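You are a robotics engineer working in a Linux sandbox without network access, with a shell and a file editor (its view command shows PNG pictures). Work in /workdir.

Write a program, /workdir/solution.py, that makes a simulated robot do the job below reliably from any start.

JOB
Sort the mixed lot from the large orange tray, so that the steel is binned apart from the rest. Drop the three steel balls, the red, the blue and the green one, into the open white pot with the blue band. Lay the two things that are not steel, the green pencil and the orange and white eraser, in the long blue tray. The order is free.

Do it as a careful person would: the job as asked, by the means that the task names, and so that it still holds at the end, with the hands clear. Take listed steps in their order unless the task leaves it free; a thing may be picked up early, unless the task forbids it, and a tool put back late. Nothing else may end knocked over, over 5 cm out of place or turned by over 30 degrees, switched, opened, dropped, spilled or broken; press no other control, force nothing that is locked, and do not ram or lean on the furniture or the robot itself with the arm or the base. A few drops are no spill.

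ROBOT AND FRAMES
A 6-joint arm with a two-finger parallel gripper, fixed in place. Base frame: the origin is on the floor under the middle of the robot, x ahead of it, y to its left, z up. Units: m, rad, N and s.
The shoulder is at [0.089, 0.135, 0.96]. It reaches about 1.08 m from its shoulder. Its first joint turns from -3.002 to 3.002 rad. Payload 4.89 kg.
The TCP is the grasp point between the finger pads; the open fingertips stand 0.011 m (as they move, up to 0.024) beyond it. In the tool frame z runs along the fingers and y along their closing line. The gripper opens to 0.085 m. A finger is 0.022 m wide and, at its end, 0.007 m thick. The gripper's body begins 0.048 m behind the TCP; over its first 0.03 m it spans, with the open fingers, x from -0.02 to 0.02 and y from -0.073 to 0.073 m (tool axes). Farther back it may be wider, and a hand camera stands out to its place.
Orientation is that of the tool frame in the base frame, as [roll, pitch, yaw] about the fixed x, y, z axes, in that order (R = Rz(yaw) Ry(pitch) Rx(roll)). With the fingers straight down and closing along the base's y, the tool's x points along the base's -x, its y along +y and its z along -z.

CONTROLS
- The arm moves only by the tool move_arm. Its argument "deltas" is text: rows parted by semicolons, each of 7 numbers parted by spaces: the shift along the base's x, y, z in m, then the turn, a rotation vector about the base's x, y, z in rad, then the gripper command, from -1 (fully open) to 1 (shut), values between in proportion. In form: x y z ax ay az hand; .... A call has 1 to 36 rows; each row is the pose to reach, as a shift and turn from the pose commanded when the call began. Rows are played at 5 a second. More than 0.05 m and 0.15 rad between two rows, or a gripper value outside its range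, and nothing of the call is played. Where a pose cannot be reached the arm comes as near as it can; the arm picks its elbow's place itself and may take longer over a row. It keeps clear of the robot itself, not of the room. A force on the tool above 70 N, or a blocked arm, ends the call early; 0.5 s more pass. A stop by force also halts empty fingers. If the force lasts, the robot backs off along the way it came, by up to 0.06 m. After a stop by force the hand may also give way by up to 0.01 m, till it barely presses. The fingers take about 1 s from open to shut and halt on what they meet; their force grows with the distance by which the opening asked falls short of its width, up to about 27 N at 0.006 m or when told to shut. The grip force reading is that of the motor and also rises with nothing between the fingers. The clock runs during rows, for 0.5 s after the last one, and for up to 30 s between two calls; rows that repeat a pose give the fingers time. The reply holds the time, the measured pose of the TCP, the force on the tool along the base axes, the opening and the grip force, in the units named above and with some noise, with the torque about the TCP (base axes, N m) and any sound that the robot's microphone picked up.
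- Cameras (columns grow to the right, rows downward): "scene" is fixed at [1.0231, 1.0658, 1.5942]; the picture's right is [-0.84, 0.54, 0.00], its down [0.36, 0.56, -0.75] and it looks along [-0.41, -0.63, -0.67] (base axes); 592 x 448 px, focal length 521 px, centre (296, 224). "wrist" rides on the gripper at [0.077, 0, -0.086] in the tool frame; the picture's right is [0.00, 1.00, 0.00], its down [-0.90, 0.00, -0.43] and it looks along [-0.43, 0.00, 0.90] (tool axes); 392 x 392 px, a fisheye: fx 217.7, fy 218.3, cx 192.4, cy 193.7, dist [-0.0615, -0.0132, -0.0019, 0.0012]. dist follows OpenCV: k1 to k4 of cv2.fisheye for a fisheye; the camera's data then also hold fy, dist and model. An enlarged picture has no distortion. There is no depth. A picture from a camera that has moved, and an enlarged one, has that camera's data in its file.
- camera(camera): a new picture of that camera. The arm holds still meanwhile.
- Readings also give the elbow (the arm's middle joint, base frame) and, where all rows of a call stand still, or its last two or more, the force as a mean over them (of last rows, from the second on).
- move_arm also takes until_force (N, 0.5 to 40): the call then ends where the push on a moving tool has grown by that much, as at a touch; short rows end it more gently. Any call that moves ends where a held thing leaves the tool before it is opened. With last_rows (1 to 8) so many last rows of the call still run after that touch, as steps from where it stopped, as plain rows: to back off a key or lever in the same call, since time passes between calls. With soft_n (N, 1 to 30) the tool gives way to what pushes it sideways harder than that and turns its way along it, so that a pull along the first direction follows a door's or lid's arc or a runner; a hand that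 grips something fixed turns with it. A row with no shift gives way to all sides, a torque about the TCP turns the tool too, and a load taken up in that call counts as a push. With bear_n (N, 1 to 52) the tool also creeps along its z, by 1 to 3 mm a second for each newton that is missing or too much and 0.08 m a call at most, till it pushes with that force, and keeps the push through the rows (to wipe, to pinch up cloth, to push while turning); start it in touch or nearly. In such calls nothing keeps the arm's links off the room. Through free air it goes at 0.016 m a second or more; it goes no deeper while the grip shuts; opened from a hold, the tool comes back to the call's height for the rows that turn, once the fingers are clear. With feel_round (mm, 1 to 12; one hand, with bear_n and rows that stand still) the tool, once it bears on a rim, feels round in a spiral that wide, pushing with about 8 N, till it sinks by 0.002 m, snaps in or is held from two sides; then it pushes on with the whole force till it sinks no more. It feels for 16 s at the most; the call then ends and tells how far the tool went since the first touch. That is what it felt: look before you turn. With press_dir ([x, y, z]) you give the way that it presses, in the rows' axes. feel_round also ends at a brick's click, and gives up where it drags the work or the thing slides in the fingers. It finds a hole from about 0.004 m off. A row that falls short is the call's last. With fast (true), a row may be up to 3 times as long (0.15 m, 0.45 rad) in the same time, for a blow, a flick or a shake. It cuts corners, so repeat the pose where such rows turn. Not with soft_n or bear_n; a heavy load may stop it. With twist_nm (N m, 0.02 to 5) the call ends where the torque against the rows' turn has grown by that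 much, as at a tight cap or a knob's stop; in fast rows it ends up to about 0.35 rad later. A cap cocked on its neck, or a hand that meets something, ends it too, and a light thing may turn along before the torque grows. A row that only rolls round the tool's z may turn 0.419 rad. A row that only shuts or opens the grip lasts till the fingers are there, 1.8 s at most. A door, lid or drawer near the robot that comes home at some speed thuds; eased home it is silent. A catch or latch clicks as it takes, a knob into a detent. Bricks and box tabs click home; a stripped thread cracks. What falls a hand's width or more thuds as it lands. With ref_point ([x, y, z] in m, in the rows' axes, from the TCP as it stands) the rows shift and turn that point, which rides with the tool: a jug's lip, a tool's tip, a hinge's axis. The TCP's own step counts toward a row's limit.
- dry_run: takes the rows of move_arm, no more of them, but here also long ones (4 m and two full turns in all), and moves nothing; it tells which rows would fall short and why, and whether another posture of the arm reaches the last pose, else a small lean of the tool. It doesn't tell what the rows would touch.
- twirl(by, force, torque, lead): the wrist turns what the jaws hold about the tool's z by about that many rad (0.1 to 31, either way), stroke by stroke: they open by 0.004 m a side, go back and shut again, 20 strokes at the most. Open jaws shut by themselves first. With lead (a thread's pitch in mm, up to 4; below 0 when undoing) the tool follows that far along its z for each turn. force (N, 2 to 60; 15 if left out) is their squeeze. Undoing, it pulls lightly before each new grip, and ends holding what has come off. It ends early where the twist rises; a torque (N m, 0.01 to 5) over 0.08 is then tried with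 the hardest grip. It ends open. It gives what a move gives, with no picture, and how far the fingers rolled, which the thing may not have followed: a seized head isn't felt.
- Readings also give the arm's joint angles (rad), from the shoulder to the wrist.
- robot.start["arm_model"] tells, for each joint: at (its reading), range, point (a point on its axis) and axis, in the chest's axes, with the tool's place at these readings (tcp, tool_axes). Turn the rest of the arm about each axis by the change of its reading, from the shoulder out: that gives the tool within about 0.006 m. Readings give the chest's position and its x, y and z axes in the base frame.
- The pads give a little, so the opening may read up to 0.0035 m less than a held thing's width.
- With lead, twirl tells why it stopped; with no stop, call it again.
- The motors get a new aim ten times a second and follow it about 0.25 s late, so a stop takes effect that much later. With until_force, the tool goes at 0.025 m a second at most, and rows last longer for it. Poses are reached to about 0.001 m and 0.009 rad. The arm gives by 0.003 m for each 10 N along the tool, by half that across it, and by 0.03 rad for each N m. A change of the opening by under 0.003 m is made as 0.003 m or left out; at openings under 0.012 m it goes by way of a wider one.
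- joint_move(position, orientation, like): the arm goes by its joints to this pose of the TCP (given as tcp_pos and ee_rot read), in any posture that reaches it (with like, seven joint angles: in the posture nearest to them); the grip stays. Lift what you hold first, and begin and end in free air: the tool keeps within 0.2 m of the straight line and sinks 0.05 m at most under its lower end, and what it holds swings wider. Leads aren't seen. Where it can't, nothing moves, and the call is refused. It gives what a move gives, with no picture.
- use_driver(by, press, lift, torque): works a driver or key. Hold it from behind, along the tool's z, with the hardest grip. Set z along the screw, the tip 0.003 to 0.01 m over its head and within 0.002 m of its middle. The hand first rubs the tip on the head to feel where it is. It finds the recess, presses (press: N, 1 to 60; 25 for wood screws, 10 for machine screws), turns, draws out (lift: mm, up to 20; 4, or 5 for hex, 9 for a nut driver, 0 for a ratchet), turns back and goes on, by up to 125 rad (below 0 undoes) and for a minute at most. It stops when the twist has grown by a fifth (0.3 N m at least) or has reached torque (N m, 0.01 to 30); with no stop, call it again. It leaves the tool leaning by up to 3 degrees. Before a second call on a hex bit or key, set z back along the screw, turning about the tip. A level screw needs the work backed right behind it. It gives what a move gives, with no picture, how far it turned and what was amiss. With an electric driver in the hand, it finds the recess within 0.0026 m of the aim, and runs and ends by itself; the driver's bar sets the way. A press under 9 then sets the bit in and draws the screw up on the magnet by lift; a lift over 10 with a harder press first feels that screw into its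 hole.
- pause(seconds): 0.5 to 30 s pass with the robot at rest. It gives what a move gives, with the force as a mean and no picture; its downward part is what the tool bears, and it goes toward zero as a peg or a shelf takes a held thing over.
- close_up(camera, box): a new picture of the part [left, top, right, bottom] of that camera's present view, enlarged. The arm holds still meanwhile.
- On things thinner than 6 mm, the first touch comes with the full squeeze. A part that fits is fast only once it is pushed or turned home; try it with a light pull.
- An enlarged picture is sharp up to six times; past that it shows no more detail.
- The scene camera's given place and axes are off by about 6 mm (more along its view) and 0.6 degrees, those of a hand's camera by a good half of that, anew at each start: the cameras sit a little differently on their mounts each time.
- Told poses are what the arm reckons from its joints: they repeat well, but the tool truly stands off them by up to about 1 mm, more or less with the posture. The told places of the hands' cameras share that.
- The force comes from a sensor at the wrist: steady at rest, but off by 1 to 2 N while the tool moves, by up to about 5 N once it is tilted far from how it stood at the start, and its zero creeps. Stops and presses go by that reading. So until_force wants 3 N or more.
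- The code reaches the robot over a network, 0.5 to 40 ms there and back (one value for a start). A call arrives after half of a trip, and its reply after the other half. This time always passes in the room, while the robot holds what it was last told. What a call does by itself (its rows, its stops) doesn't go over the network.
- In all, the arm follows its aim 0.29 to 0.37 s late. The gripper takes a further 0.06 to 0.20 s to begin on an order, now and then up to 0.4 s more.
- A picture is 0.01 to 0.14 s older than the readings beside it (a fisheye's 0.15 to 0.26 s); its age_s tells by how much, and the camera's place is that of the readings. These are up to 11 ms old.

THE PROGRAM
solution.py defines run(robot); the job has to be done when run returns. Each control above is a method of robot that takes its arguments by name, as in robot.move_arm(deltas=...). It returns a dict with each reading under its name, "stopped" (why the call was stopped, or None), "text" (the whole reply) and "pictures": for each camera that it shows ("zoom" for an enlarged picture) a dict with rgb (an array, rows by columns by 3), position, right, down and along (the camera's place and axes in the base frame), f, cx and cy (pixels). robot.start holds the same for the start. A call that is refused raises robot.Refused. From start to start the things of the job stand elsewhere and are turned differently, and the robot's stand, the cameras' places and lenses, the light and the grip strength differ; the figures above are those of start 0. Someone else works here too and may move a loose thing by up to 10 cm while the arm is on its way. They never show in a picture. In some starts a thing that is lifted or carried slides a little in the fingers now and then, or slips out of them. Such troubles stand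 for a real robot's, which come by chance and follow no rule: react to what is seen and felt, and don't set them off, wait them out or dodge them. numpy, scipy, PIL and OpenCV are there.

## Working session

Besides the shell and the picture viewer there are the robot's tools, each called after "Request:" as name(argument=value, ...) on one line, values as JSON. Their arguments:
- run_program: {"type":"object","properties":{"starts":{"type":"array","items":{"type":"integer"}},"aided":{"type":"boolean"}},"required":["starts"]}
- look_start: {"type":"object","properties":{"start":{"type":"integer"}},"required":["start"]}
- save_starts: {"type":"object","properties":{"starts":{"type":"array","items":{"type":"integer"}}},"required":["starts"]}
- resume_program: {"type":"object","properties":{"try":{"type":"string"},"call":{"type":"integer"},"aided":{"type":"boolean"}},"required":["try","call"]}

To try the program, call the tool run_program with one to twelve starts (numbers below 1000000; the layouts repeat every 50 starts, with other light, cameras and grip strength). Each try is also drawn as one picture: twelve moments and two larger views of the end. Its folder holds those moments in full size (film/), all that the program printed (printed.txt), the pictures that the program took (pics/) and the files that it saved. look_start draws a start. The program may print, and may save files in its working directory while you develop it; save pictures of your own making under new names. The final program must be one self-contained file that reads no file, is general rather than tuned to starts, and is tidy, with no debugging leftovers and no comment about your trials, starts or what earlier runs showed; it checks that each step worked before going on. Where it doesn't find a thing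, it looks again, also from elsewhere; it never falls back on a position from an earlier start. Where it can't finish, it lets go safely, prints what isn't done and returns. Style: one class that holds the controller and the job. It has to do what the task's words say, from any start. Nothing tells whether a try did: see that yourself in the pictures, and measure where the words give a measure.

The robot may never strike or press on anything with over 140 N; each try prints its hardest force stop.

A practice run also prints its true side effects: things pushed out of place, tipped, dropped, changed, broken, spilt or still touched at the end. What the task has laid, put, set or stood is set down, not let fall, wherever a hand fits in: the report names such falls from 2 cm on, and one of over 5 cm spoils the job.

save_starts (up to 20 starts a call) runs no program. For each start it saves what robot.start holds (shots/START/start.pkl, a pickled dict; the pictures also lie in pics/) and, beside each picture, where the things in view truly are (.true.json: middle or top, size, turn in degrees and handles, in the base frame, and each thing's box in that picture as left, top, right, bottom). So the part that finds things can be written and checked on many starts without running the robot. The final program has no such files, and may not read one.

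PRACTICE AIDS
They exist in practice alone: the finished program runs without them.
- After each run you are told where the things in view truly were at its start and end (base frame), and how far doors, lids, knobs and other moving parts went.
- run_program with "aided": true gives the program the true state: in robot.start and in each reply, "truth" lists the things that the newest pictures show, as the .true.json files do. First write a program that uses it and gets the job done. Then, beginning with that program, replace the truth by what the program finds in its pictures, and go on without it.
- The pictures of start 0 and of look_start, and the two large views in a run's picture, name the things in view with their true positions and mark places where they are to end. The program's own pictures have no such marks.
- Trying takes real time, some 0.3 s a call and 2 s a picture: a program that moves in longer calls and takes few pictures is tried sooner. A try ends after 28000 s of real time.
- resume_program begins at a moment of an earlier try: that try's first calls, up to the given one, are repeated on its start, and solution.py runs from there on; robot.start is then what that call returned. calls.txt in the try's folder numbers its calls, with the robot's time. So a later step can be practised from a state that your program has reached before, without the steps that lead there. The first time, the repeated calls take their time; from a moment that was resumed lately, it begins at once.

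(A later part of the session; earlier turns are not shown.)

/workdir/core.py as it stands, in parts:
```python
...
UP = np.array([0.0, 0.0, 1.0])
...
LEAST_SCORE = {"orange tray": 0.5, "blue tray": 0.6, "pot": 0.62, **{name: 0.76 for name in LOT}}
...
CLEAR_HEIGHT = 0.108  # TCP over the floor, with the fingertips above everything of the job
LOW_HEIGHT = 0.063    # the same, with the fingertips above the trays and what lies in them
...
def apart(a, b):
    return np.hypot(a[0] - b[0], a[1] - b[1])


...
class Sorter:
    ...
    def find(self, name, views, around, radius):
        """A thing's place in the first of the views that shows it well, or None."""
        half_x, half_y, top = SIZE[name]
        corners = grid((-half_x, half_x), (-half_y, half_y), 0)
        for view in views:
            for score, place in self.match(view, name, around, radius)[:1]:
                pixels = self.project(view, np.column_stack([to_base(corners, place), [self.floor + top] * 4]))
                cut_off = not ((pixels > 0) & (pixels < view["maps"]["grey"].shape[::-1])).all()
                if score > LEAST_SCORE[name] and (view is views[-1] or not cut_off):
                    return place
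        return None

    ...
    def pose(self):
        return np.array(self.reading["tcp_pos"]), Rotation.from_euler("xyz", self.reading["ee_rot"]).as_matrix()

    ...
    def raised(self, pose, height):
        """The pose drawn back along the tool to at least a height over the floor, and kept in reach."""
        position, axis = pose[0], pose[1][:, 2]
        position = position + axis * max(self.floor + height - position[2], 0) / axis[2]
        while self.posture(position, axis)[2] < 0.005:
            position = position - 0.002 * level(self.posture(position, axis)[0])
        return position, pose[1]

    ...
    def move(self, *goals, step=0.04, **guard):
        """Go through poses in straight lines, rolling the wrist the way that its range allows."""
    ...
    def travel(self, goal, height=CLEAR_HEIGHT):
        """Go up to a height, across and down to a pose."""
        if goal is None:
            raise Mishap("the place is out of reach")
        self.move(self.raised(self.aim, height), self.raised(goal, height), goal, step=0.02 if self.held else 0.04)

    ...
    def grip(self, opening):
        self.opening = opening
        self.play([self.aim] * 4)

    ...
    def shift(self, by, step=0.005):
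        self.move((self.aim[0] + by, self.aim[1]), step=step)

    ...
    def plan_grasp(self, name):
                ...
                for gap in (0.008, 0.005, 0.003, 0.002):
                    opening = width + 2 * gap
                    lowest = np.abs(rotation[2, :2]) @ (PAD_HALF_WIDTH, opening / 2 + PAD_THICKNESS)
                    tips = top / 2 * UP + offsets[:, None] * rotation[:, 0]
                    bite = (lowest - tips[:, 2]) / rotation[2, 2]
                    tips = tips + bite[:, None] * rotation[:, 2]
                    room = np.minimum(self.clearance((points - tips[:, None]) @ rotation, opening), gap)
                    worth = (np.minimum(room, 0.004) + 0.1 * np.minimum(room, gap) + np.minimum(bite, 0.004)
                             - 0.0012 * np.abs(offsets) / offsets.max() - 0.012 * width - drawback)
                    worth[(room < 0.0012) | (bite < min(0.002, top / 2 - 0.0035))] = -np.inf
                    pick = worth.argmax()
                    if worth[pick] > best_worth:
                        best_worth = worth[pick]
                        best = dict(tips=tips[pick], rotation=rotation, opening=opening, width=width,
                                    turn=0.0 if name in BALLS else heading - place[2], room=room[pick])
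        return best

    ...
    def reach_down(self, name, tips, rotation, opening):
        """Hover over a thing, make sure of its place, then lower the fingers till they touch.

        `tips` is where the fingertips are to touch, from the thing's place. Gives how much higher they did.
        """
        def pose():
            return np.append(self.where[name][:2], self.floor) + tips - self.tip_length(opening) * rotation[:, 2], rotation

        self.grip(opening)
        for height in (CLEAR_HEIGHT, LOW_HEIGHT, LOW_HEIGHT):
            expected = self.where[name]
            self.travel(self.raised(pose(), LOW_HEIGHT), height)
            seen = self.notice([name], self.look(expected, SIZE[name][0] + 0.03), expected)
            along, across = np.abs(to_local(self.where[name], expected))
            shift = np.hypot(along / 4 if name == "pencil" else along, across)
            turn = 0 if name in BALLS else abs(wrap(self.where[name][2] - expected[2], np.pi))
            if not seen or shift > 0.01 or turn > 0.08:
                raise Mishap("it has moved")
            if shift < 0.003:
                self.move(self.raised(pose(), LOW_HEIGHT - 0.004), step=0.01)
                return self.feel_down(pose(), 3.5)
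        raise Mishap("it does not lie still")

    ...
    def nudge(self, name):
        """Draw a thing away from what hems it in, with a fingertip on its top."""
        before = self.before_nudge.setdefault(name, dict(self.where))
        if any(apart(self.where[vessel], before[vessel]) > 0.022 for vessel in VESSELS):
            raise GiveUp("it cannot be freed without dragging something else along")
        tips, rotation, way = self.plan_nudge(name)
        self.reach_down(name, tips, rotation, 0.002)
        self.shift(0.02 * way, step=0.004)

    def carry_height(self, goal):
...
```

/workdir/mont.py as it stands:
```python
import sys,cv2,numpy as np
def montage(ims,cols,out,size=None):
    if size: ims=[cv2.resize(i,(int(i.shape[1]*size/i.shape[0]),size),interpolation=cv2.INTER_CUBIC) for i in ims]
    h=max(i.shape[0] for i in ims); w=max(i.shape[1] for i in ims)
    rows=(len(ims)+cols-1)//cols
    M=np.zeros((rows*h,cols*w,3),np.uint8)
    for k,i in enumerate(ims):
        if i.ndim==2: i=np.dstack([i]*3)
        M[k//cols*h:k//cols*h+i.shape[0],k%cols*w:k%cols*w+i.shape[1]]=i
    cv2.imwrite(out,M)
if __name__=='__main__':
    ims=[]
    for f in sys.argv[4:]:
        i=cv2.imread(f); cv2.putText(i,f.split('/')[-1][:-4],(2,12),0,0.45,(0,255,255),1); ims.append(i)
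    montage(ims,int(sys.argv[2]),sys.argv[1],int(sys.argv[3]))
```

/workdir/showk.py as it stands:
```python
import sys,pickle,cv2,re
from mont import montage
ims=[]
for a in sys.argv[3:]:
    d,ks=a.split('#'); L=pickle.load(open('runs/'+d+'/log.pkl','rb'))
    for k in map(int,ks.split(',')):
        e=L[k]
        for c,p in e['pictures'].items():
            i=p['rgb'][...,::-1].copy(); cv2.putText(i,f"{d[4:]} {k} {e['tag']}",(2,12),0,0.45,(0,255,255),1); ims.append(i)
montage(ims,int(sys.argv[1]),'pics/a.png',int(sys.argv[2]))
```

Request:
run_program(starts=[18,13,22,12], aided=true)

```text
start 18: the program ran to its end; ended at 676 s after 434 calls; force stops 0; side effects: none; picture: runs/013_start18/film.png
truly, at the start (base frame, m): red ball middle [0.725, 0.534, 0.808], turned -45.0 degrees; ball pot middle [0.936, 0.236, 0.83], turned -124.0 degrees; blue ball middle [0.693, 0.509, 0.808], turned -45.0 degrees; green ball middle [0.682, 0.562, 0.808], turned -45.0 degrees; eraser middle [0.636, 0.608, 0.808], turned -45.0 degrees; blue rail tray top [0.371, 0.783, 0.802], turned 69.0 degrees; pencil middle [0.626, 0.527, 0.806], turned -45.0 degrees
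truly, at the end (base frame, m): ball pot middle [0.937, 0.236, 0.83], turned -125.0 degrees; blue ball middle [0.912, 0.257, 0.808], turned -133.0 degrees; green ball middle [0.937, 0.238, 0.808], turned -74.0 degrees; eraser middle [0.382, 0.778, 0.808], turned -111.0 degrees; blue rail tray top [0.371, 0.783, 0.802], turned 69.0 degrees; pencil middle [0.61, 0.512, 0.806], turned -45.0 degrees; orange block tray middle [0.655, 0.555, 0.808], turned -45.0 degrees; wooden ball dish middle [0.767, 0.725, 0.811], turned -45.0 degrees; silver ball middle [0.764, 0.741, 0.811], turned -45.0 degrees; grey battery middle [0.69, 0.792, 0.807], turned 33.0 degrees; orange battery middle [0.639, 0.813, 0.807], turned -41.0 degrees; yellow battery tray middle [0.668, 0.81, 0.805], turned -39.0 degrees; yellow release key middle [0.917, 0.618, 0.838], slid to -0.0 (shut 0.0, open 0.005); orange battery middle [0.661, 0.835, 0.807], turned -53.0 degrees; start tile middle [0.933, 0.622, 0.825], turned -45.0 degrees; riser block middle [0.933, 0.622, 0.806], turned -105.0 degrees
truly, parts that move: green lever turns from 0 (shut) to 360 (open) degrees: -0 at the start, -0 to -0 on the way, -0 at the end; bench scale tare button slides from 0 (shut) to 2 (open) mm: -0 at the start, -0 to -0 on the way, -0 at the end; yellow release key slides from 0 (shut) to 5 (open) mm: -0 at the start, -0 to -0 on the way, -0 at the end; test key slides from 0 (shut) to 3 (open) mm: -0 at the start, -0 to -0 on the way, -0 at the end; teal release key slides from 0 (shut) to 5 (open) mm: -0 at the start, -0 to -0 on the way, -0 at the end
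STAGED pencil [ -0.  -63.6] 0.0 0.806
STAGED eraser [-65.8  55.9] 0.0 0.808
STAGED red ball [91.2 61.5] -11.0 0.808
STAGED blue ball [60.1 -4.9] 0.0 0.808
STAGED green ball [14.8 24.7] 0.0 0.808
pencil: there was no room for the fingers
pencil: there was no room for the fingers
pencil: there was no room for the fingers
pencil: there was no room for the fingers
pencil: there was no room for the fingers
pencil: there was no room for the fingers
pencil: there was no room for the fingers
pencil: there was no room for the fingers
eraser: there was no room for the fingers
eraser: there was no room for the fingers
eraser: there was no room for the fingers
red ball: there was no room for the fingers
red ball: stopped in row 4: the held thing left the tool; the commanded pose is now the measured one
red ball: stopped in row 3: the held thing left the tool; the commanded pose is now the measured one
pencil: stopped in row 4: the held thing left the tool; the commanded pose is now the measured one
pencil: there was no room for the fingers
pencil: there was no room for the fingers
pencil: there was no room for the fingers
pencil: there was no room for the fingers
pencil: there was no room for the fingers
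pencil: there was no room for the fingers
pencil: there was no room for the fingers
LEFT ['pencil']
END 676.2 cpu 81

start 13: the program ran to its end; ended at 721 s after 462 calls; force stops 0; side effects: none; picture: runs/013_start13/film.png
truly, at the start (base frame, m): red ball middle [0.725, 0.534, 0.808], turned -45.0 degrees; ball pot middle [0.878, 0.37, 0.83], turned 42.0 degrees; blue ball middle [0.693, 0.509, 0.808], turned -45.0 degrees; green ball middle [0.682, 0.562, 0.808], turned -45.0 degrees; eraser middle [0.636, 0.608, 0.808], turned -45.0 degrees; blue rail tray top [0.364, 0.835, 0.802], turned 86.0 degrees; pencil middle [0.626, 0.527, 0.806], turned -45.0 degrees
truly, at the end (base frame, m): red ball middle [0.871, 0.366, 0.808], turned 63.0 degrees; ball pot middle [0.878, 0.37, 0.83], turned 42.0 degrees; blue ball middle [0.852, 0.358, 0.808], turned 77.0 degrees; eraser middle [0.378, 0.833, 0.808], turned -93.0 degrees; blue rail tray top [0.364, 0.835, 0.802], turned 86.0 degrees; pencil middle [0.341, 0.838, 0.806], turned -94.0 degrees; blue rail tray middle [0.364, 0.835, 0.807], turned 86.0 degrees; bench scale tare button middle [0.56, 0.924, 0.819], slid to -0.0 (shut 0.0, open 0.002); orange battery middle [0.639, 0.813, 0.807], turned -41.0 degrees; bench scale middle [0.573, 1.025, 0.809], turned -40.0 degrees; orange battery middle [0.661, 0.835, 0.807], turned -53.0 degrees; yellow battery tray middle [0.668, 0.81, 0.805], turned -39.0 degrees; grey battery middle [0.69, 0.792, 0.807], turned 33.0 degrees
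truly, parts that move: green lever turns from 0 (shut) to 360 (open) degrees: -0 at the start, -0 to -0 on the way, -0 at the end; yellow release key slides from 0 (shut) to 5 (open) mm: -0 at the start, -0 to -0 on the way, -0 at the end; bench scale tare button slides from 0 (shut) to 2 (open) mm: -0 at the start, -0 to -0 on the way, -0 at the end; test key slides from 0 (shut) to 3 (open) mm: -0 at the start, -0 to -0 on the way, -0 at the end; teal release key slides from 0 (shut) to 5 (open) mm: -0 at the start, -0 to -0 on the way, -0 at the end
STAGED pencil [ -0.  -62.2] 0.0 0.806
STAGED eraser [-66.5  56.6] 0.0 0.808
STAGED red ball [89.8 60.1] -31.0 0.808
STAGED blue ball [60.1 -4.9] 0.0 0.808
STAGED green ball [14.8 24.7] 0.0 0.808
pencil: there was no room for the fingers
pencil: there was no room for the fingers
pencil: there was no room for the fingers
pencil: there was no room for the fingers
pencil: there was no room for the fingers
pencil: there was no room for the fingers
pencil: there was no room for the fingers
pencil: there was no room for the fingers
eraser: there was no room for the fingers
eraser: it has moved
eraser: it has moved
eraser: it has moved
eraser: it has moved
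eraser: it has moved
eraser: there was no room for the fingers
eraser: it has moved
red ball: it has moved
red ball: it has moved
red ball: it has moved
red ball: it has moved
red ball: it has moved
red ball: it has moved
red ball: there was no room for the fingers
red ball: stopped in row 3: the held thing left the tool; the commanded pose is now the measured one
red ball: stopped in row 4: the held thing left the tool; the commanded pose is now the measured one
eraser: stopped in row 21: the held thing left the tool; the commanded pose is now the measured one
LEFT []
END 720.8 cpu 100

start 22: the program ran to its end; ended at 369 s after 236 calls; force stops 0; side effects: none; picture: runs/013_start22/film.png
truly, at the start (base frame, m): red ball middle [0.689, 0.499, 0.808], turned -45.0 degrees; ball pot middle [0.876, 0.227, 0.83], turned -3.0 degrees; blue ball middle [0.658, 0.474, 0.808], turned -45.0 degrees; green ball middle [0.647, 0.527, 0.808], turned -45.0 degrees; eraser middle [0.601, 0.573, 0.808], turned -45.0 degrees; blue rail tray top [0.394, 0.704, 0.802], turned 15.0 degrees; pencil middle [0.59, 0.491, 0.806], turned -45.0 degrees
truly, at the end (base frame, m): red ball middle [0.847, 0.215, 0.808], turned 145.0 degrees; ball pot middle [0.876, 0.227, 0.83], turned -3.0 degrees; eraser middle [0.391, 0.717, 0.808], turned 14.0 degrees; blue rail tray top [0.394, 0.704, 0.802], turned 15.0 degrees; pencil middle [0.399, 0.674, 0.806], turned 18.0 degrees; blue rail tray middle [0.394, 0.704, 0.807], turned 15.0 degrees; orange battery middle [0.603, 0.778, 0.807], turned -41.0 degrees; bench scale tare button middle [0.524, 0.889, 0.819], slid to -0.0 (shut 0.0, open 0.002); yellow battery tray middle [0.633, 0.774, 0.805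], turned -39.0 degrees; orange battery middle [0.625, 0.8, 0.807], turned -53.0 degrees; orange block tray middle [0.619, 0.52, 0.808], turned -45.0 degrees; grey battery middle [0.655, 0.757, 0.807], turned 33.0 degrees; silver ball middle [0.728, 0.706, 0.811], turned -45.0 degrees; wooden ball dish middle [0.732, 0.689, 0.811], turned -45.0 degrees; bench scale middle [0.537, 0.99, 0.809], turned -40.0 degrees; test key middle [0.75, 0.817, 0.818], slid to -0.0 (shut 0.0, open 0.003)
truly, parts that move: bench scale tare button slides from 0 (shut) to 2 (open) mm: -0 at the start, -0 to -0 on the way, -0 at the end; yellow release key slides from 0 (shut) to 5 (open) mm: -0 at the start, -0 to -0 on the way, -0 at the end; teal release key slides from 0 (shut) to 5 (open) mm: -0 at the start, -0 to -0 on the way, -0 at the end; green lever turns from 0 (shut) to 360 (open) degrees: -0 at the start, -0 to -0 on the way, -0 at the end; test key slides from 0 (shut) to 3 (open) mm: -0 at the start, -0 to -0 on the way, -0 at the end
STAGED gap to pot 5.789408087883592e-05
STAGED pencil [-264.5  -46.7] 63.0 0.806
STAGED eraser [-50.2  24.7] 0.0 0.808
STAGED red ball [341.5 -21.9] -133.0 0.806
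STAGED blue ball [106.8 -30.4] -107.0 0.806
STAGED green ball [-12.   24.7] 183.0 0.808
blue ball: there was no room for the fingers
LEFT []
END 368.7 cpu 28

start 12: the program ran to its end; ended at 405 s after 262 calls; force stops 0; side effects: none; picture: runs/013_start12/film.png
truly, at the start (base frame, m): ball pot middle [0.926, 0.443, 0.83], turned 129.0 degrees; eraser middle [0.636, 0.608, 0.808], turned -45.0 degrees; blue rail tray top [0.419, 0.837, 0.802], turned 137.0 degrees; pencil middle [0.626, 0.527, 0.806], turned -45.0 degrees
truly, at the end (base frame, m): ball pot middle [0.925, 0.444, 0.83], turned 129.0 degrees; eraser middle [0.43, 0.847, 0.808], turned -42.0 degrees; blue rail tray top [0.419, 0.837, 0.802], turned 137.0 degrees; pencil middle [0.399, 0.822, 0.806], turned -39.0 degrees; blue rail tray middle [0.419, 0.837, 0.807], turned 137.0 degrees; bench scale tare button middle [0.56, 0.924, 0.819], slid to -0.0 (shut 0.0, open 0.002); orange battery middle [0.639, 0.813, 0.807], turned -41.0 degrees; orange battery middle [0.661, 0.835, 0.807], turned -53.0 degrees; bench scale middle [0.573, 1.025, 0.809], turned -40.0 degrees; yellow battery tray middle [0.668, 0.81, 0.805], turned -39.0 degrees; grey battery middle [0.69, 0.792, 0.807], turned 33.0 degrees; orange block tray middle [0.654, 0.555, 0.808], turned -45.0 degrees; silver ball middle [0.764, 0.741, 0.811], turned -45.0 degrees; wooden ball dish middle [0.767, 0.725, 0.811], turned -45.0 degrees; battery tester middle [0.776, 0.871, 0.808], turned -37.0 degrees
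truly, parts that move: green lever turns from 0 (shut) to 360 (open) degrees: -0 at the start, -0 to -0 on the way, -0 at the end; yellow release key slides from 0 (shut) to 5 (open) mm: -0 at the start, -0 to -0 on the way, -0 at the end; bench scale tare button slides from 0 (shut) to 2 (open) mm: -0 at the start, -0 to -0 on the way, -0 at the end; test key slides from 0 (shut) to 3 (open) mm: -0 at the start, -0 to -0 on the way, -0 at the end; tester bay contact spring slides from 0 (shut) to 2 (open) mm: -0 at the start, -0 to -0 on the way, -0 at the end; teal release key slides from 0 (shut) to 5 (open) mm: -0 at the start, -0 to -0 on the way, -0 at the end
STAGED gap to pot 0.00043527957525156015
STAGED pencil [-369.1    8.5] 6.0 0.806
STAGED eraser [-50.2  24.7] 0.0 0.808
STAGED red ball [225.6  99.7] -54.0 0.806
STAGED blue ball [106.1 -31.1] -116.0 0.806
STAGED green ball [-12.7  24. ] 172.0 0.808
blue ball: it has moved
blue ball: there was no room for the fingers
blue ball: there was no room for the fingers
LEFT []
END 405.2 cpu 33
```

```bash
cd /workdir && for s in 18 13; do echo == $s; sed -n '/STAGED green/,$p' runs/013_start$s/dev.txt | grep  'touch\|pick_pencil\|nudge_pencil\|TRUE\|STOP' | cut -c1-150 | head -22; done; echo; grep -B2 'has moved' runs/013_start13/dev.txt runs/013_start12/dev.txt -h | grep -v '^--\|has moved' | cut -c1-170; for s in 22 12; do echo == $s; sed -n '/STAGED green/,$p' runs/013_start$s/dev.txt | grep -v 'find\|let go\|shut' | cut -c1-170 ; done
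```

```text
== 18
  [101.4] #28 nudge_pencil_zoom: find pencil ['0.92/0.73'] [0.61  0.511 5.494] err -0.5 1.3 -0.2
  [106.2] touch h=0.4 z=0.8333 aimerr [-0.   0.4 -0. ] xyerr [0.5 0.5] F [0.1, -0.4, 0.9] lean 0.00
  [119.9] #32 nudge_pencil_zoom: find pencil ['0.92/0.74'] [0.61  0.511 5.49 ] err 0.5 0.4 -0.4
  [124.8] touch h=0.5 z=0.8334 aimerr [-0.5 -1.2 -0.3] xyerr [-0.2 -1. ] F [0.0, -0.4, 1.2] lean 0.00
  [138.4] #36 nudge_pencil_zoom: find pencil ['0.93/0.73'] [0.61  0.511 5.494] err 0.7 0.5 -0.2
  [143.3] touch h=0.4 z=0.8333 aimerr [-0.8  0.3 -0.5] xyerr [-0.6  0.5] F [-0.4, -0.6, 0.6] lean 0.00
  [156.6] #40 nudge_pencil_zoom: find pencil ['0.93/0.74'] [0.609 0.511 5.49 ] err 0.1 -0.0 -0.4
  [161.4] touch h=0.4 z=0.8333 aimerr [ 0.7 -0.2  0.1] xyerr [ 0.5 -0.4] F [0.1, -0.1, 1.0] lean 0.00
  [175.4] #44 nudge_pencil_zoom: find pencil ['0.92/0.75'] [0.61  0.511 5.494] err 0.2 0.6 -0.2
  [180.2] touch h=0.3 z=0.8332 aimerr [-0.1  0.8 -0.2] xyerr [-0.2  0.6] F [0.1, -0.7, 0.8] lean 0.00
  [194.5] #48 nudge_pencil_zoom: find pencil ['0.93/0.76'] [0.609 0.511 5.494] err 0.1 0.6 -0.2
  [199.4] touch h=0.2 z=0.8331 aimerr [0.1 0.  0.1] xyerr [ 0.5 -0.6] F [0.0, -0.7, 0.8] lean 0.00
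  [213.8] #52 nudge_pencil_zoom: find pencil ['0.92/0.74'] [0.609 0.511 5.49 ] err -0.2 0.3 -0.4
  [218.8] touch h=0.1 z=0.8330 aimerr [-0.2  0.5  0.3] xyerr [-0.7  0.2] F [0.4, -0.6, 0.4] lean 0.00
  [232.8] #56 nudge_pencil_zoom: find pencil ['0.93/0.75'] [0.609 0.511 5.498] err -0.7 0.4 -0.0
  [237.9] touch h=0.1 z=0.8330 aimerr [ 0.2 -0.2 -0.1] xyerr [0.6 0.2] F [-0.4, -0.6, 1.0] lean 0.00
  [259.3] touch h=-0.3 z=0.8374 aimerr [-0.1 -0.5 -0. ] xyerr [-0.1 -0.6] F [0.3, -0.5, 0.9] lean 0.00
   [261.5] TRUE eraser [ 0.647  0.641 -0.785  0.808] -> [0.643 0.634 0.808] -45.0 tilt 0
  [277.1] touch h=-0.3 z=0.8374 aimerr [-0.1 -0.2 -0.2] xyerr [0.3 0.1] F [0.3, -0.7, 0.9] lean 0.00
   [279.1] TRUE eraser [ 0.643  0.634 -0.785  0.808] -> [0.643 0.63  0.808] -45.0 tilt 0
  [294.8] touch h=-0.2 z=0.8375 aimerr [-0.1  0.6 -0.3] xyerr [-0.1  0.8] F [0.1, -0.4, 1.0] lean 0.00
   [297.0] TRUE eraser [ 0.642  0.63  -0.785  0.808] -> [0.642 0.624 0.808] -45.0 tilt 0
== 13
  [111.2] #34 nudge_pencil_zoom: find pencil ['0.93/0.72'] [0.61  0.51  5.498] err 0.4 -0.9 -0.0
  [116.4] touch h=0.3 z=0.8346 aimerr [-0.1  0.7  0. ] xyerr [-0.1  0.5] F [-0.2, 0.2, 0.9] lean 0.00
  [130.5] #38 nudge_pencil_zoom: find pencil ['0.93/0.74'] [0.61  0.511 5.501] err 0.6 -0.1 0.2
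  [135.7] touch h=-0.4 z=0.8339 aimerr [ 0.4 -0.8 -0.3] xyerr [ 0.2 -0.6] F [-0.2, 0.1, 0.4] lean 0.00
  [150.0] #42 nudge_pencil_zoom: find pencil ['0.93/0.75'] [0.609 0.51  5.494] err -0.2 0.4 -0.2
  [155.3] touch h=-0.5 z=0.8338 aimerr [-0.1  0.4  0.1] xyerr [-0.1  0.3] F [-0.1, -0.1, 1.2] lean 0.00
  [169.6] #46 nudge_pencil_zoom: find pencil ['0.94/0.72'] [0.609 0.51  5.497] err 0.5 -0.4 -0.0
  [174.8] touch h=-0.5 z=0.8338 aimerr [-0.1 -0.4  0.3] xyerr [-0.3 -0.4] F [-0.3, 0.2, 1.2] lean 0.00
  [189.3] #50 nudge_pencil_zoom: find pencil ['0.93/0.75'] [0.609 0.511 5.498] err 0.6 -0.1 -0.0
  [194.6] touch h=-0.5 z=0.8338 aimerr [ 0.2  0.3 -0.2] xyerr [-0.1  0. ] F [-1.1, 0.1, 3.4] lean 0.00
   [196.9] TRUE pencil [ 0.609  0.511 -0.785  0.806] -> [0.613 0.515 0.806] -45.0 tilt 36
  [209.4] #54 nudge_pencil_zoom: find pencil ['0.90/0.69'] [0.613 0.515 5.497] err 0.3 -0.2 -0.0
  [214.6] touch h=-0.1 z=0.8342 aimerr [0.4 0.4 0. ] xyerr [0.3 0.7] F [0.0, 0.0, 0.9] lean 0.00
  [229.5] #58 nudge_pencil_zoom: find pencil ['0.94/0.76'] [0.615 0.516 5.494] err 1.2 -0.3 -0.2
  [234.9] touch h=-0.5 z=0.8338 aimerr [ 0.3 -0.5 -0.2] xyerr [ 0.5 -0.3] F [-0.2, 0.1, 0.7] lean 0.00
   [237.2] TRUE pencil [ 0.615  0.517 -0.785  0.806] -> [0.619 0.522 0.806] -45.0 tilt 112
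  [249.6] #62 nudge_pencil_zoom: find pencil ['0.94'] [0.62  0.521 5.49 ] err 1.1 -0.3 -0.4
  [255.1] touch h=-0.4 z=0.8339 aimerr [-0.8 -0.4  0.1] xyerr [-0.5  0.1] F [0.2, 0.0, 0.8] lean 0.00
   [257.2] TRUE pencil [ 0.619  0.522 -0.785  0.806] -> [0.625 0.527 0.806] -45.0 tilt 129
  [276.4] touch h=-0.7 z=0.8384 aimerr [-0.3 -0.9  0.1] xyerr [-0.2 -0.3] F [0.1, -0.1, 0.9] lean 0.00
   [278.5] TRUE eraser [ 0.648  0.642 -0.785  0.808] -> [0.643 0.633 0.808] -45.0 tilt 0
  [362.2] touch h=-0.6 z=0.8385 aimerr [-0.3  0.2  0. ] xyerr [ 0.3 -0.1] F [0.4, 0.3, 1.7] lean 0.00

  [289.8] #72 nudge_eraser_zoom: find eraser ['0.93/0.77'] [0.648 0.643 5.512] err -3.1 10.4 0.8
  [291.6] #74 nudge_eraser_zoom: find eraser ['0.58/0.46', '0.56'] None 
  [302.9] #78 nudge_eraser_zoom: find eraser ['0.93/0.80'] [0.648 0.642 5.506] err -3.0 10.0 0.5
  [304.7] #80 nudge_eraser_zoom: find eraser ['0.59/0.45', '0.55'] None 
  [316.0] #84 nudge_eraser_zoom: find eraser ['0.93/0.78'] [0.648 0.642 5.512] err -2.8 9.9 0.8
  [317.9] #86 nudge_eraser_zoom: find eraser ['0.61', '0.63'] None 
  [329.7] #90 nudge_eraser_zoom: find eraser ['0.93/0.78'] [0.648 0.643 5.519] err -3.3 10.2 1.2
  [331.6] #92 nudge_eraser_zoom: find eraser ['0.58', '0.62'] None 
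  [343.3] #96 nudge_eraser_zoom: find eraser ['0.93/0.79'] [0.648 0.642 5.506] err -3.2 10.0 0.5
  [345.3] #98 nudge_eraser_zoom: find eraser ['0.67/0.56', '0.65/0.59'] None 
GRASP eraser {'tips': [0.0, 0.0, 0.0], 'rotation': [0.0, 0.0, -1.0], 'opening': 0.026, 'width': 0.022, 'turn': 3.1416, 'room': 0.002} t 0.1
  [377.2] #106 pick_eraser_zoom: find eraser ['0.85/0.77'] [0.641 0.621 5.419] err 0.3 -1.9 -4.5
GRASP red ball None t 0.3
  [394.4] #112 nudge_red ball_zoom: find red ball ['0.68', '0.68'] None 
GRASP red ball None t 0.3
  [407.5] #116 nudge_red ball_zoom: find red ball ['0.66', '0.61'] None 
GRASP red ball None t 0.3
  [420.6] #120 nudge_red ball_zoom: find red ball ['0.70', '0.73'] None 
GRASP red ball None t 0.3
  [433.8] #124 nudge_red ball_zoom: find red ball ['0.69', '0.68'] None 
GRASP red ball None t 0.3
  [446.7] #128 nudge_red ball_zoom: find red ball ['0.73', '0.69'] None 
GRASP red ball None t 0.3
  [459.8] #132 nudge_red ball_zoom: find red ball ['0.71', '0.70'] None 
GRASP blue ball {'tips': [0.0049, -0.0049, 0.0], 'rotation': [0.0, 0.0, -1.0], 'opening': 0.0187, 'width': 0.0127, 'turn': 0.0, 'room': 0.0017} t 0.2
  [276.2] #64 pick_blue ball_zoom: find blue ball ['0.74', '0.74'] None 
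== 22
STAGED green ball [-12.   24.7] 183.0 0.808
GRASP eraser {'tips': [0.0, 0.0, 0.0], 'rotation': [0.0, 0.0, -1.0], 'opening': 0.038, 'width': 0.022, 'turn': 3.1416, 'room': 0.008} t 0.1
  [196.5] touch h=-0.2 z=0.8243 aimerr [-0.5  0.1 -0. ] xyerr [-0.2 -0. ] F [-0.1, -0.1, 1.6] lean 0.00
  [211.8] touch h=-0.1 z=0.8266 aimerr [-0.5 -0.5 -0.5] xyerr [-0.5  0.5] F [-0.2, 0.3, 0.8] lean 0.00
GRASP red ball {'tips': [-0.0045, 0.0045, 0.0015], 'rotation': [0.0987, -0.0987, -0.9902], 'opening': 0.0287, 'width': 0.0127, 'turn': 0.0, 'room': 0.0028} t 0.2
  [239.0] touch h=-2.2 z=0.8245 aimerr [-0.5  0.1  0.1] xyerr [ 0.2 -0.3] F [-0.3, 0.5, 1.1] lean 0.14
GRASP blue ball None t 0.2
  [275.8] touch h=-2.2 z=0.8362 aimerr [-0.5 -0.6 -0.3] xyerr [ 0.2 -0.1] F [0.0, 0.2, 0.6] lean 0.00
blue ball: there was no room for the fingers
GRASP blue ball {'tips': [0.0049, -0.0049, 0.0], 'rotation': [0.0, 0.0, -1.0], 'opening': 0.0187, 'width': 0.0127, 'turn': 0.0, 'room': 0.0016} t 0.2
  [296.7] touch h=-2.0 z=0.8239 aimerr [-0.3  0.4 -0.1] xyerr [-0.6  0.4] F [0.1, 0.3, 0.8] lean 0.00
GRASP green ball {'tips': [0.0, 0.0, 0.0], 'rotation': [0.0, 0.0, -1.0], 'opening': 0.0287, 'width': 0.0127, 'turn': 0.0, 'room': 0.008} t 0.2
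  [332.0] touch h=-0.3 z=0.8251 aimerr [ 0.4 -0.5 -0.1] xyerr [ 0.6 -0.6] F [0.2, 0.7, 1.3] lean 0.00
   [348.9] TRUE red ball [0.869 0.224 1.187 0.808] -> [0.847 0.215 0.808] 145.0 tilt 13
   [348.9] TRUE blue ball [0.882 0.229 1.71  0.808] -> [0.907 0.236 0.808] 160.0 tilt 25
LEFT []
END 368.7 cpu 28
== 12
STAGED green ball [-12.7  24. ] 172.0 0.808
GRASP eraser {'tips': [0.0, 0.0, 0.0], 'rotation': [0.0, 0.0, -1.0], 'opening': 0.038, 'width': 0.022, 'turn': 3.1416, 'room': 0.008} t 0.1
  [198.9] touch h=-0.5 z=0.8247 aimerr [-0.1 -0.3  0.2] xyerr [-0.2 -0.3] F [-0.3, 0.3, 1.1] lean 0.00
  [214.8] touch h=0.9 z=0.8283 aimerr [-0.5 -0.5 -0.4] xyerr [-0.  -0.1] F [-0.1, 0.9, 1.2] lean 0.08
GRASP red ball {'tips': [-0.0055, 0.0034, 0.0028], 'rotation': [0.176, -0.0482, -0.9832], 'opening': 0.0227, 'width': 0.0127, 'turn': 0.0, 'room': 0.0042} t 0.2
  [242.8] touch h=-2.3 z=0.8265 aimerr [-0.2  0.4 -0.2] xyerr [0.6 0.2] F [0.1, 1.0, 2.0] lean 0.18
GRASP blue ball {'tips': [0.0049, -0.0049, 0.0], 'rotation': [0.0, 0.0, -1.0], 'opening': 0.0187, 'width': 0.0127, 'turn': 0.0, 'room': 0.0017} t 0.2
blue ball: it has moved
GRASP blue ball None t 0.2
  [294.6] touch h=-2.4 z=0.8367 aimerr [-0.7 -0.1 -0.4] xyerr [-0.   0.1] F [-0.9, 0.1, 1.8] lean 0.00
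blue ball: there was no room for the fingers
GRASP blue ball None t 0.2
  [313.2] touch h=-2.5 z=0.8366 aimerr [0.2 0.6 0.4] xyerr [-0.2  0.1] F [-0.6, 0.9, 1.5] lean 0.00
blue ball: there was no room for the fingers
GRASP blue ball {'tips': [0.0049, -0.0049, 0.0], 'rotation': [0.0, 0.0, -1.0], 'opening': 0.0187, 'width': 0.0127, 'turn': 0.0, 'room': 0.0019} t 0.2
  [333.9] touch h=-2.3 z=0.8243 aimerr [-0.  -0.1  0.1] xyerr [-0.   0.1] F [-0.5, 1.4, 0.8] lean 0.00
   [348.9] TRUE red ball [0.918 0.439 2.269 0.808] -> [0.927 0.414 0.808] -126.0 tilt 52
   [348.9] TRUE blue ball [ 0.918  0.443 -1.99   0.84 ] -> [0.927 0.458 0.808] -2.0 tilt 138
GRASP green ball {'tips': [0.0, 0.0, 0.0], 'rotation': [0.0, 0.0, -1.0], 'opening': 0.0287, 'width': 0.0127, 'turn': 0.0, 'room': 0.008} t 0.2
  [369.3] touch h=-0.6 z=0.8255 aimerr [-0.2  0.2  0.3] xyerr [0.1 0.4] F [0.5, 0.3, 1.1] lean 0.00
   [385.4] TRUE green ball [0.924 0.443 1.588 0.842] -> [0.921 0.447 0.808] -71.0 tilt 24
LEFT []
END 405.2 cpu 33
```

```bash
cd /workdir && python3 showk.py 4 392 013_start13#70,72,74,106,110,112,111 013_start12#64
```

```text
(no output)
```

View /workdir/pics/a.png

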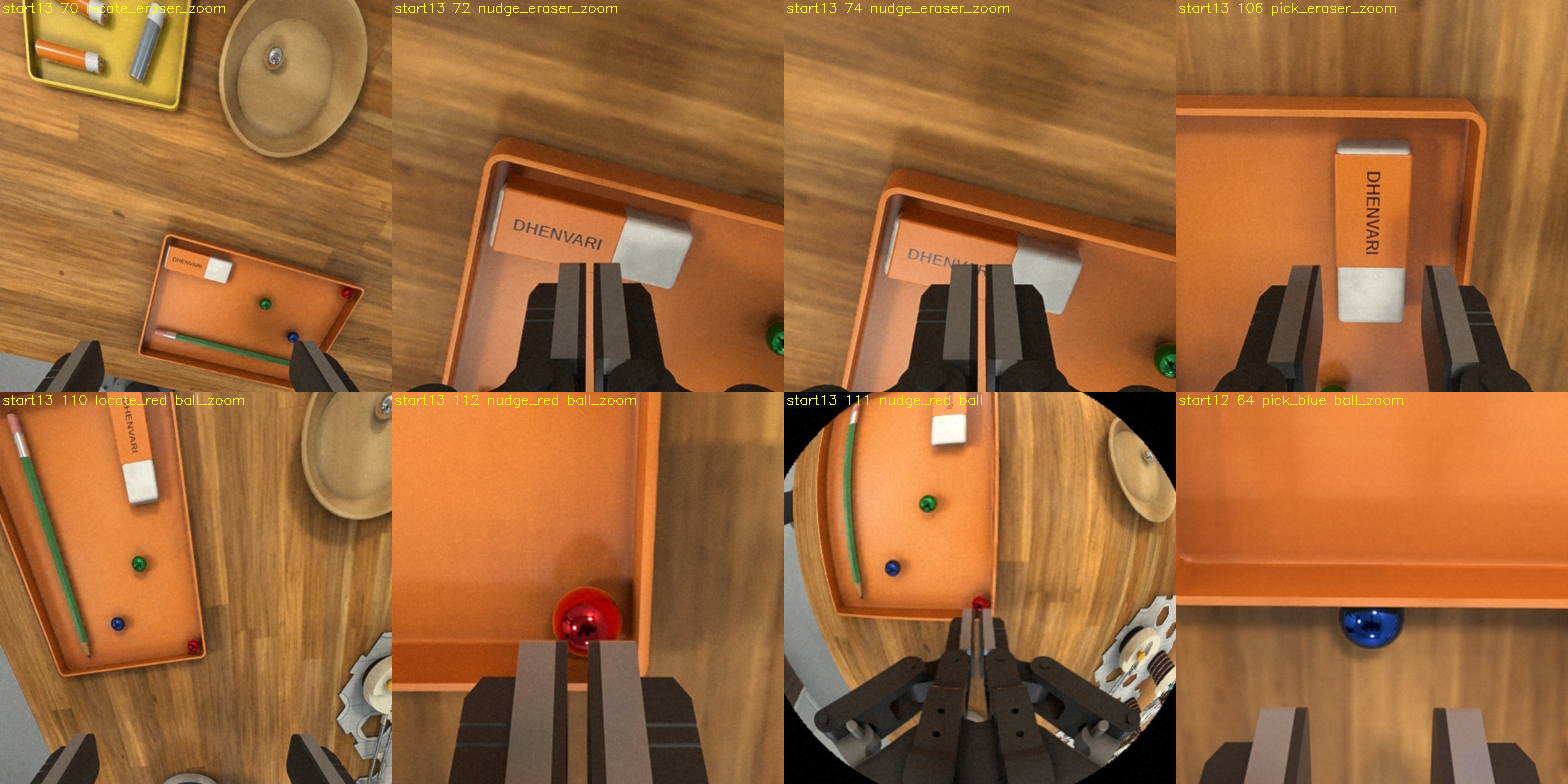

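```bash
cd /workdir && python3 - <<'E'
s=open('core.py').read()
s=s.replace('''        self.grip(opening)
        for height in (CLEAR_HEIGHT, LOW_HEIGHT, LOW_HEIGHT):
            expected = self.where[name]
            self.travel(self.raised(pose(), LOW_HEIGHT), height)
''','''        self.grip(opening)
        hover = LOW_HEIGHT + 0.006 + 1.5 * tips[2]
        for height in (CLEAR_HEIGHT, hover, hover):
            expected = self.where[name]
            self.travel(self.raised(pose(), hover), height)
''')
s=s.replace('''                self.move(self.raised(pose(), LOW_HEIGHT - 0.004), step=0.01)
''','''                self.move(self.raised(pose(), LOW_HEIGHT - 0.004), step=0.01)
''')
s=s.replace('''        self.shift(0.02 * way, step=0.004)
''','''        self.shift(-0.001 * UP)
        self.shift(0.02 * way, step=0.004)
''')
s=s.replace('''                if score > LEAST_SCORE[name] and (view is views[-1] or not cut_off):
''','''                unmoved = around is self.where.get(name) and apart(place, around) < 0.005
                if score > LEAST_SCORE[name] - 0.12 * unmoved and (view is views[-1] or not cut_off):
''')
s=s.replace('''                             - 0.0012 * np.abs(offsets) / offsets.max() - 0.012 * width - drawback)
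''','''                             - 0.0012 * np.abs(offsets) / offsets.max() - 0.001 * (offsets < -0.001)
                             - 0.012 * width - drawback)
''')
open('core.py','w').write(s)
E
cat core.py devwrap.py pre_common.py pre13.py > solution.py; python3 -c "import solution"
```

```text
(no output)
```

Request:
run_program(starts=[18,13,9], aided=true)

```text
start 18: the program ran to its end; ended at 156 s after 94 calls; force stops 0; side effects: none; picture: runs/014_start18/film.png
truly, at the start (base frame, m): red ball middle [0.725, 0.534, 0.808], turned -45.0 degrees; ball pot middle [0.936, 0.236, 0.83], turned -124.0 degrees; blue ball middle [0.693, 0.509, 0.808], turned -45.0 degrees; green ball middle [0.682, 0.562, 0.808], turned -45.0 degrees; eraser middle [0.636, 0.608, 0.808], turned -45.0 degrees; blue rail tray top [0.371, 0.783, 0.802], turned 69.0 degrees; pencil middle [0.626, 0.527, 0.806], turned -45.0 degrees
truly, at the end (base frame, m): red ball middle [0.762, 0.533, 0.808], turned -66.0 degrees; ball pot middle [0.936, 0.236, 0.83], turned -124.0 degrees; blue ball middle [0.693, 0.508, 0.808], turned -45.0 degrees; green ball middle [0.683, 0.561, 0.808], turned -45.0 degrees; eraser middle [0.647, 0.641, 0.808], turned -45.0 degrees; pencil middle [0.625, 0.524, 0.806], turned -45.0 degrees; orange block tray middle [0.654, 0.554, 0.808], turned -45.0 degrees; wooden ball dish middle [0.767, 0.725, 0.811], turned -45.0 degrees; silver ball middle [0.764, 0.741, 0.811], turned -45.0 degrees; grey battery middle [0.69, 0.792, 0.807], turned 33.0 degrees; yellow battery tray middle [0.668, 0.81, 0.805], turned -39.0 degrees; orange battery middle [0.639, 0.813, 0.807], turned -41.0 degrees; yellow release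 key middle [0.917, 0.618, 0.838], slid to -0.0 (shut 0.0, open 0.005); orange battery middle [0.661, 0.835, 0.807], turned -53.0 degrees; start tile middle [0.933, 0.622, 0.825], turned -45.0 degrees; riser block middle [0.933, 0.622, 0.806], turned -105.0 degrees
truly, parts that move: green lever turns from 0 (shut) to 360 (open) degrees: -0 at the start, -0 to -0 on the way, -0 at the end; bench scale tare button slides from 0 (shut) to 2 (open) mm: -0 at the start, -0 to -0 on the way, -0 at the end; yellow release key slides from 0 (shut) to 5 (open) mm: -0 at the start, -0 to -0 on the way, -0 at the end; test key slides from 0 (shut) to 3 (open) mm: -0 at the start, -0 to -0 on the way, -0 at the end
STAGED pencil [ -0.  -63.6] 0.0 0.806
STAGED eraser [-66.5  56.6] 0.0 0.808
STAGED red ball [91.2 61.5] -15.0 0.808
STAGED blue ball [60.1 -4.9] 0.0 0.808
STAGED green ball [14.8 24.7] 0.0 0.808
pencil: there was no room for the fingers
pencil: there was no room for the fingers
pencil: there was no room for the fingers
Traceback (most recent call last):
<run_path>.Mishap: there was no room for the fingers

During handling of the above exception, another exception occurred:

Traceback (most recent call last):
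<run_path>.Mishap: stopped in row 3: the held thing left the tool; the commanded pose is now the measured one
END 155.8 cpu 19

start 13: the program ran to its end; ended at 195 s after 118 calls; force stops 0; side effects: none; picture: runs/014_start13/film.png
truly, at the start (base frame, m): red ball middle [0.725, 0.534, 0.808], turned -45.0 degrees; ball pot middle [0.878, 0.37, 0.83], turned 42.0 degrees; blue ball middle [0.693, 0.509, 0.808], turned -45.0 degrees; green ball middle [0.682, 0.562, 0.808], turned -45.0 degrees; eraser middle [0.636, 0.608, 0.808], turned -45.0 degrees; blue rail tray top [0.364, 0.835, 0.802], turned 86.0 degrees; pencil middle [0.626, 0.527, 0.806], turned -45.0 degrees
truly, at the end (base frame, m): red ball middle [0.761, 0.534, 0.808], turned -74.0 degrees; ball pot middle [0.878, 0.37, 0.83], turned 42.0 degrees; blue ball middle [0.693, 0.509, 0.808], turned -45.0 degrees; green ball middle [0.683, 0.562, 0.808], turned -45.0 degrees; eraser middle [0.638, 0.626, 0.808], turned -45.0 degrees; blue rail tray top [0.364, 0.835, 0.802], turned 86.0 degrees; pencil middle [0.344, 0.838, 0.806], turned -94.0 degrees; orange block tray middle [0.655, 0.555, 0.808], turned -45.0 degrees; wooden ball dish middle [0.767, 0.725, 0.811], turned -45.0 degrees; silver ball middle [0.764, 0.741, 0.811], turned -45.0 degrees; grey battery middle [0.69, 0.792, 0.807], turned 33.0 degrees; orange battery middle [0.639, 0.813, 0.807], turned -41.0 degrees; yellow battery tray middle [0.668, 0.81, 0.805], turned -39.0 degrees; orange battery middle [0.661, 0.835, 0.807], turned -53.0 degrees; test key middle [0.785, 0.852, 0.818], slid to -0.0 (shut 0.0, open 0.003); yellow release key middle [0.917, 0.618, 0.838], slid to -0.0 (shut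 0.0, open 0.005)
truly, parts that move: green lever turns from 0 (shut) to 360 (open) degrees: -0 at the start, -0 to -0 on the way, -0 at the end; yellow release key slides from 0 (shut) to 5 (open) mm: -0 at the start, -0 to -0 on the way, -0 at the end; bench scale tare button slides from 0 (shut) to 2 (open) mm: -0 at the start, -0 to -0 on the way, -0 at the end; test key slides from 0 (shut) to 3 (open) mm: -0 at the start, -0 to -0 on the way, -0 at the end
STAGED pencil [ -0.  -63.6] 0.0 0.806
STAGED eraser [-66.5  56.6] 0.0 0.808
STAGED red ball [90.5 60.8] -27.0 0.808
STAGED blue ball [60.1 -4.9] 0.0 0.808
STAGED green ball [14.8 24.7] 0.0 0.808
pencil: there was no room for the fingers
eraser: there was no room for the fingers
Traceback (most recent call last):
<run_path>.Mishap: there was no room for the fingers

During handling of the above exception, another exception occurred:

Traceback (most recent call last):
<run_path>.Mishap: stopped in row 3: the held thing left the tool; the commanded pose is now the measured one
END 194.7 cpu 21

start 9: the program ran to its end; ended at 160 s after 94 calls; force stops 0; side effects: none; picture: runs/014_start9/film.png
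truly, at the start (base frame, m): red ball middle [0.725, 0.534, 0.808], turned -45.0 degrees; ball pot middle [0.846, 0.27, 0.83], turned 108.0 degrees; blue ball middle [0.693, 0.509, 0.808], turned -45.0 degrees; green ball middle [0.682, 0.562, 0.808], turned -45.0 degrees; eraser middle [0.636, 0.608, 0.808], turned -45.0 degrees; blue rail tray top [0.425, 0.747, 0.802], turned -35.0 degrees; pencil middle [0.626, 0.527, 0.806], turned -45.0 degrees
truly, at the end (base frame, m): red ball middle [0.761, 0.534, 0.808], turned -61.0 degrees; ball pot middle [0.846, 0.27, 0.83], turned 108.0 degrees; blue ball middle [0.692, 0.509, 0.808], turned -45.0 degrees; green ball middle [0.682, 0.562, 0.808], turned -45.0 degrees; eraser middle [0.646, 0.642, 0.808], turned -45.0 degrees; blue rail tray top [0.425, 0.747, 0.802], turned -35.0 degrees; pencil middle [0.624, 0.526, 0.806], turned -45.0 degrees; orange block tray middle [0.653, 0.555, 0.808], turned -45.0 degrees; wooden ball dish middle [0.767, 0.725, 0.811], turned -45.0 degrees; silver ball middle [0.764, 0.741, 0.811], turned -45.0 degrees; grey battery middle [0.69, 0.792, 0.807], turned 33.0 degrees; orange battery middle [0.639, 0.813, 0.807], turned -41.0 degrees; yellow battery tray middle [0.668, 0.81, 0.805], turned -39.0 degrees; yellow release key middle [0.917, 0.618, 0.838], slid to -0.0 (shut 0.0, open 0.005); blue rail tray middle [0.425, 0.747, 0.807], turned -35.0 degrees; orange battery middle [0.661, 0.835, 0.807], turned -53.0 degrees
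truly, parts that move: yellow release key slides from 0 (shut) to 5 (open) mm: -0 at the start, -0 to -0 on the way, -0 at the end; bench scale tare button slides from 0 (shut) to 2 (open) mm: -0 at the start, -0 to -0 on the way, -0 at the end; green lever turns from 0 (shut) to 360 (open) degrees: -0 at the start, -0 to -0 on the way, -0 at the end
STAGED pencil [ -0.7 -62.9] 0.0 0.806
STAGED eraser [-66.5  56.6] 0.0 0.808
STAGED red ball [91.9 60.8] -14.0 0.808
STAGED blue ball [60.1 -4.9] 0.0 0.808
STAGED green ball [14.8 24.7] 0.0 0.808
pencil: there was no room for the fingers
pencil: there was no room for the fingers
pencil: there was no room for the fingers
Traceback (most recent call last):
<run_path>.Mishap: there was no room for the fingers

During handling of the above exception, another exception occurred:

Traceback (most recent call last):
<run_path>.Mishap: stopped in row 3: the held thing left the tool; the commanded pose is now the measured one
END 160.1 cpu 18
```

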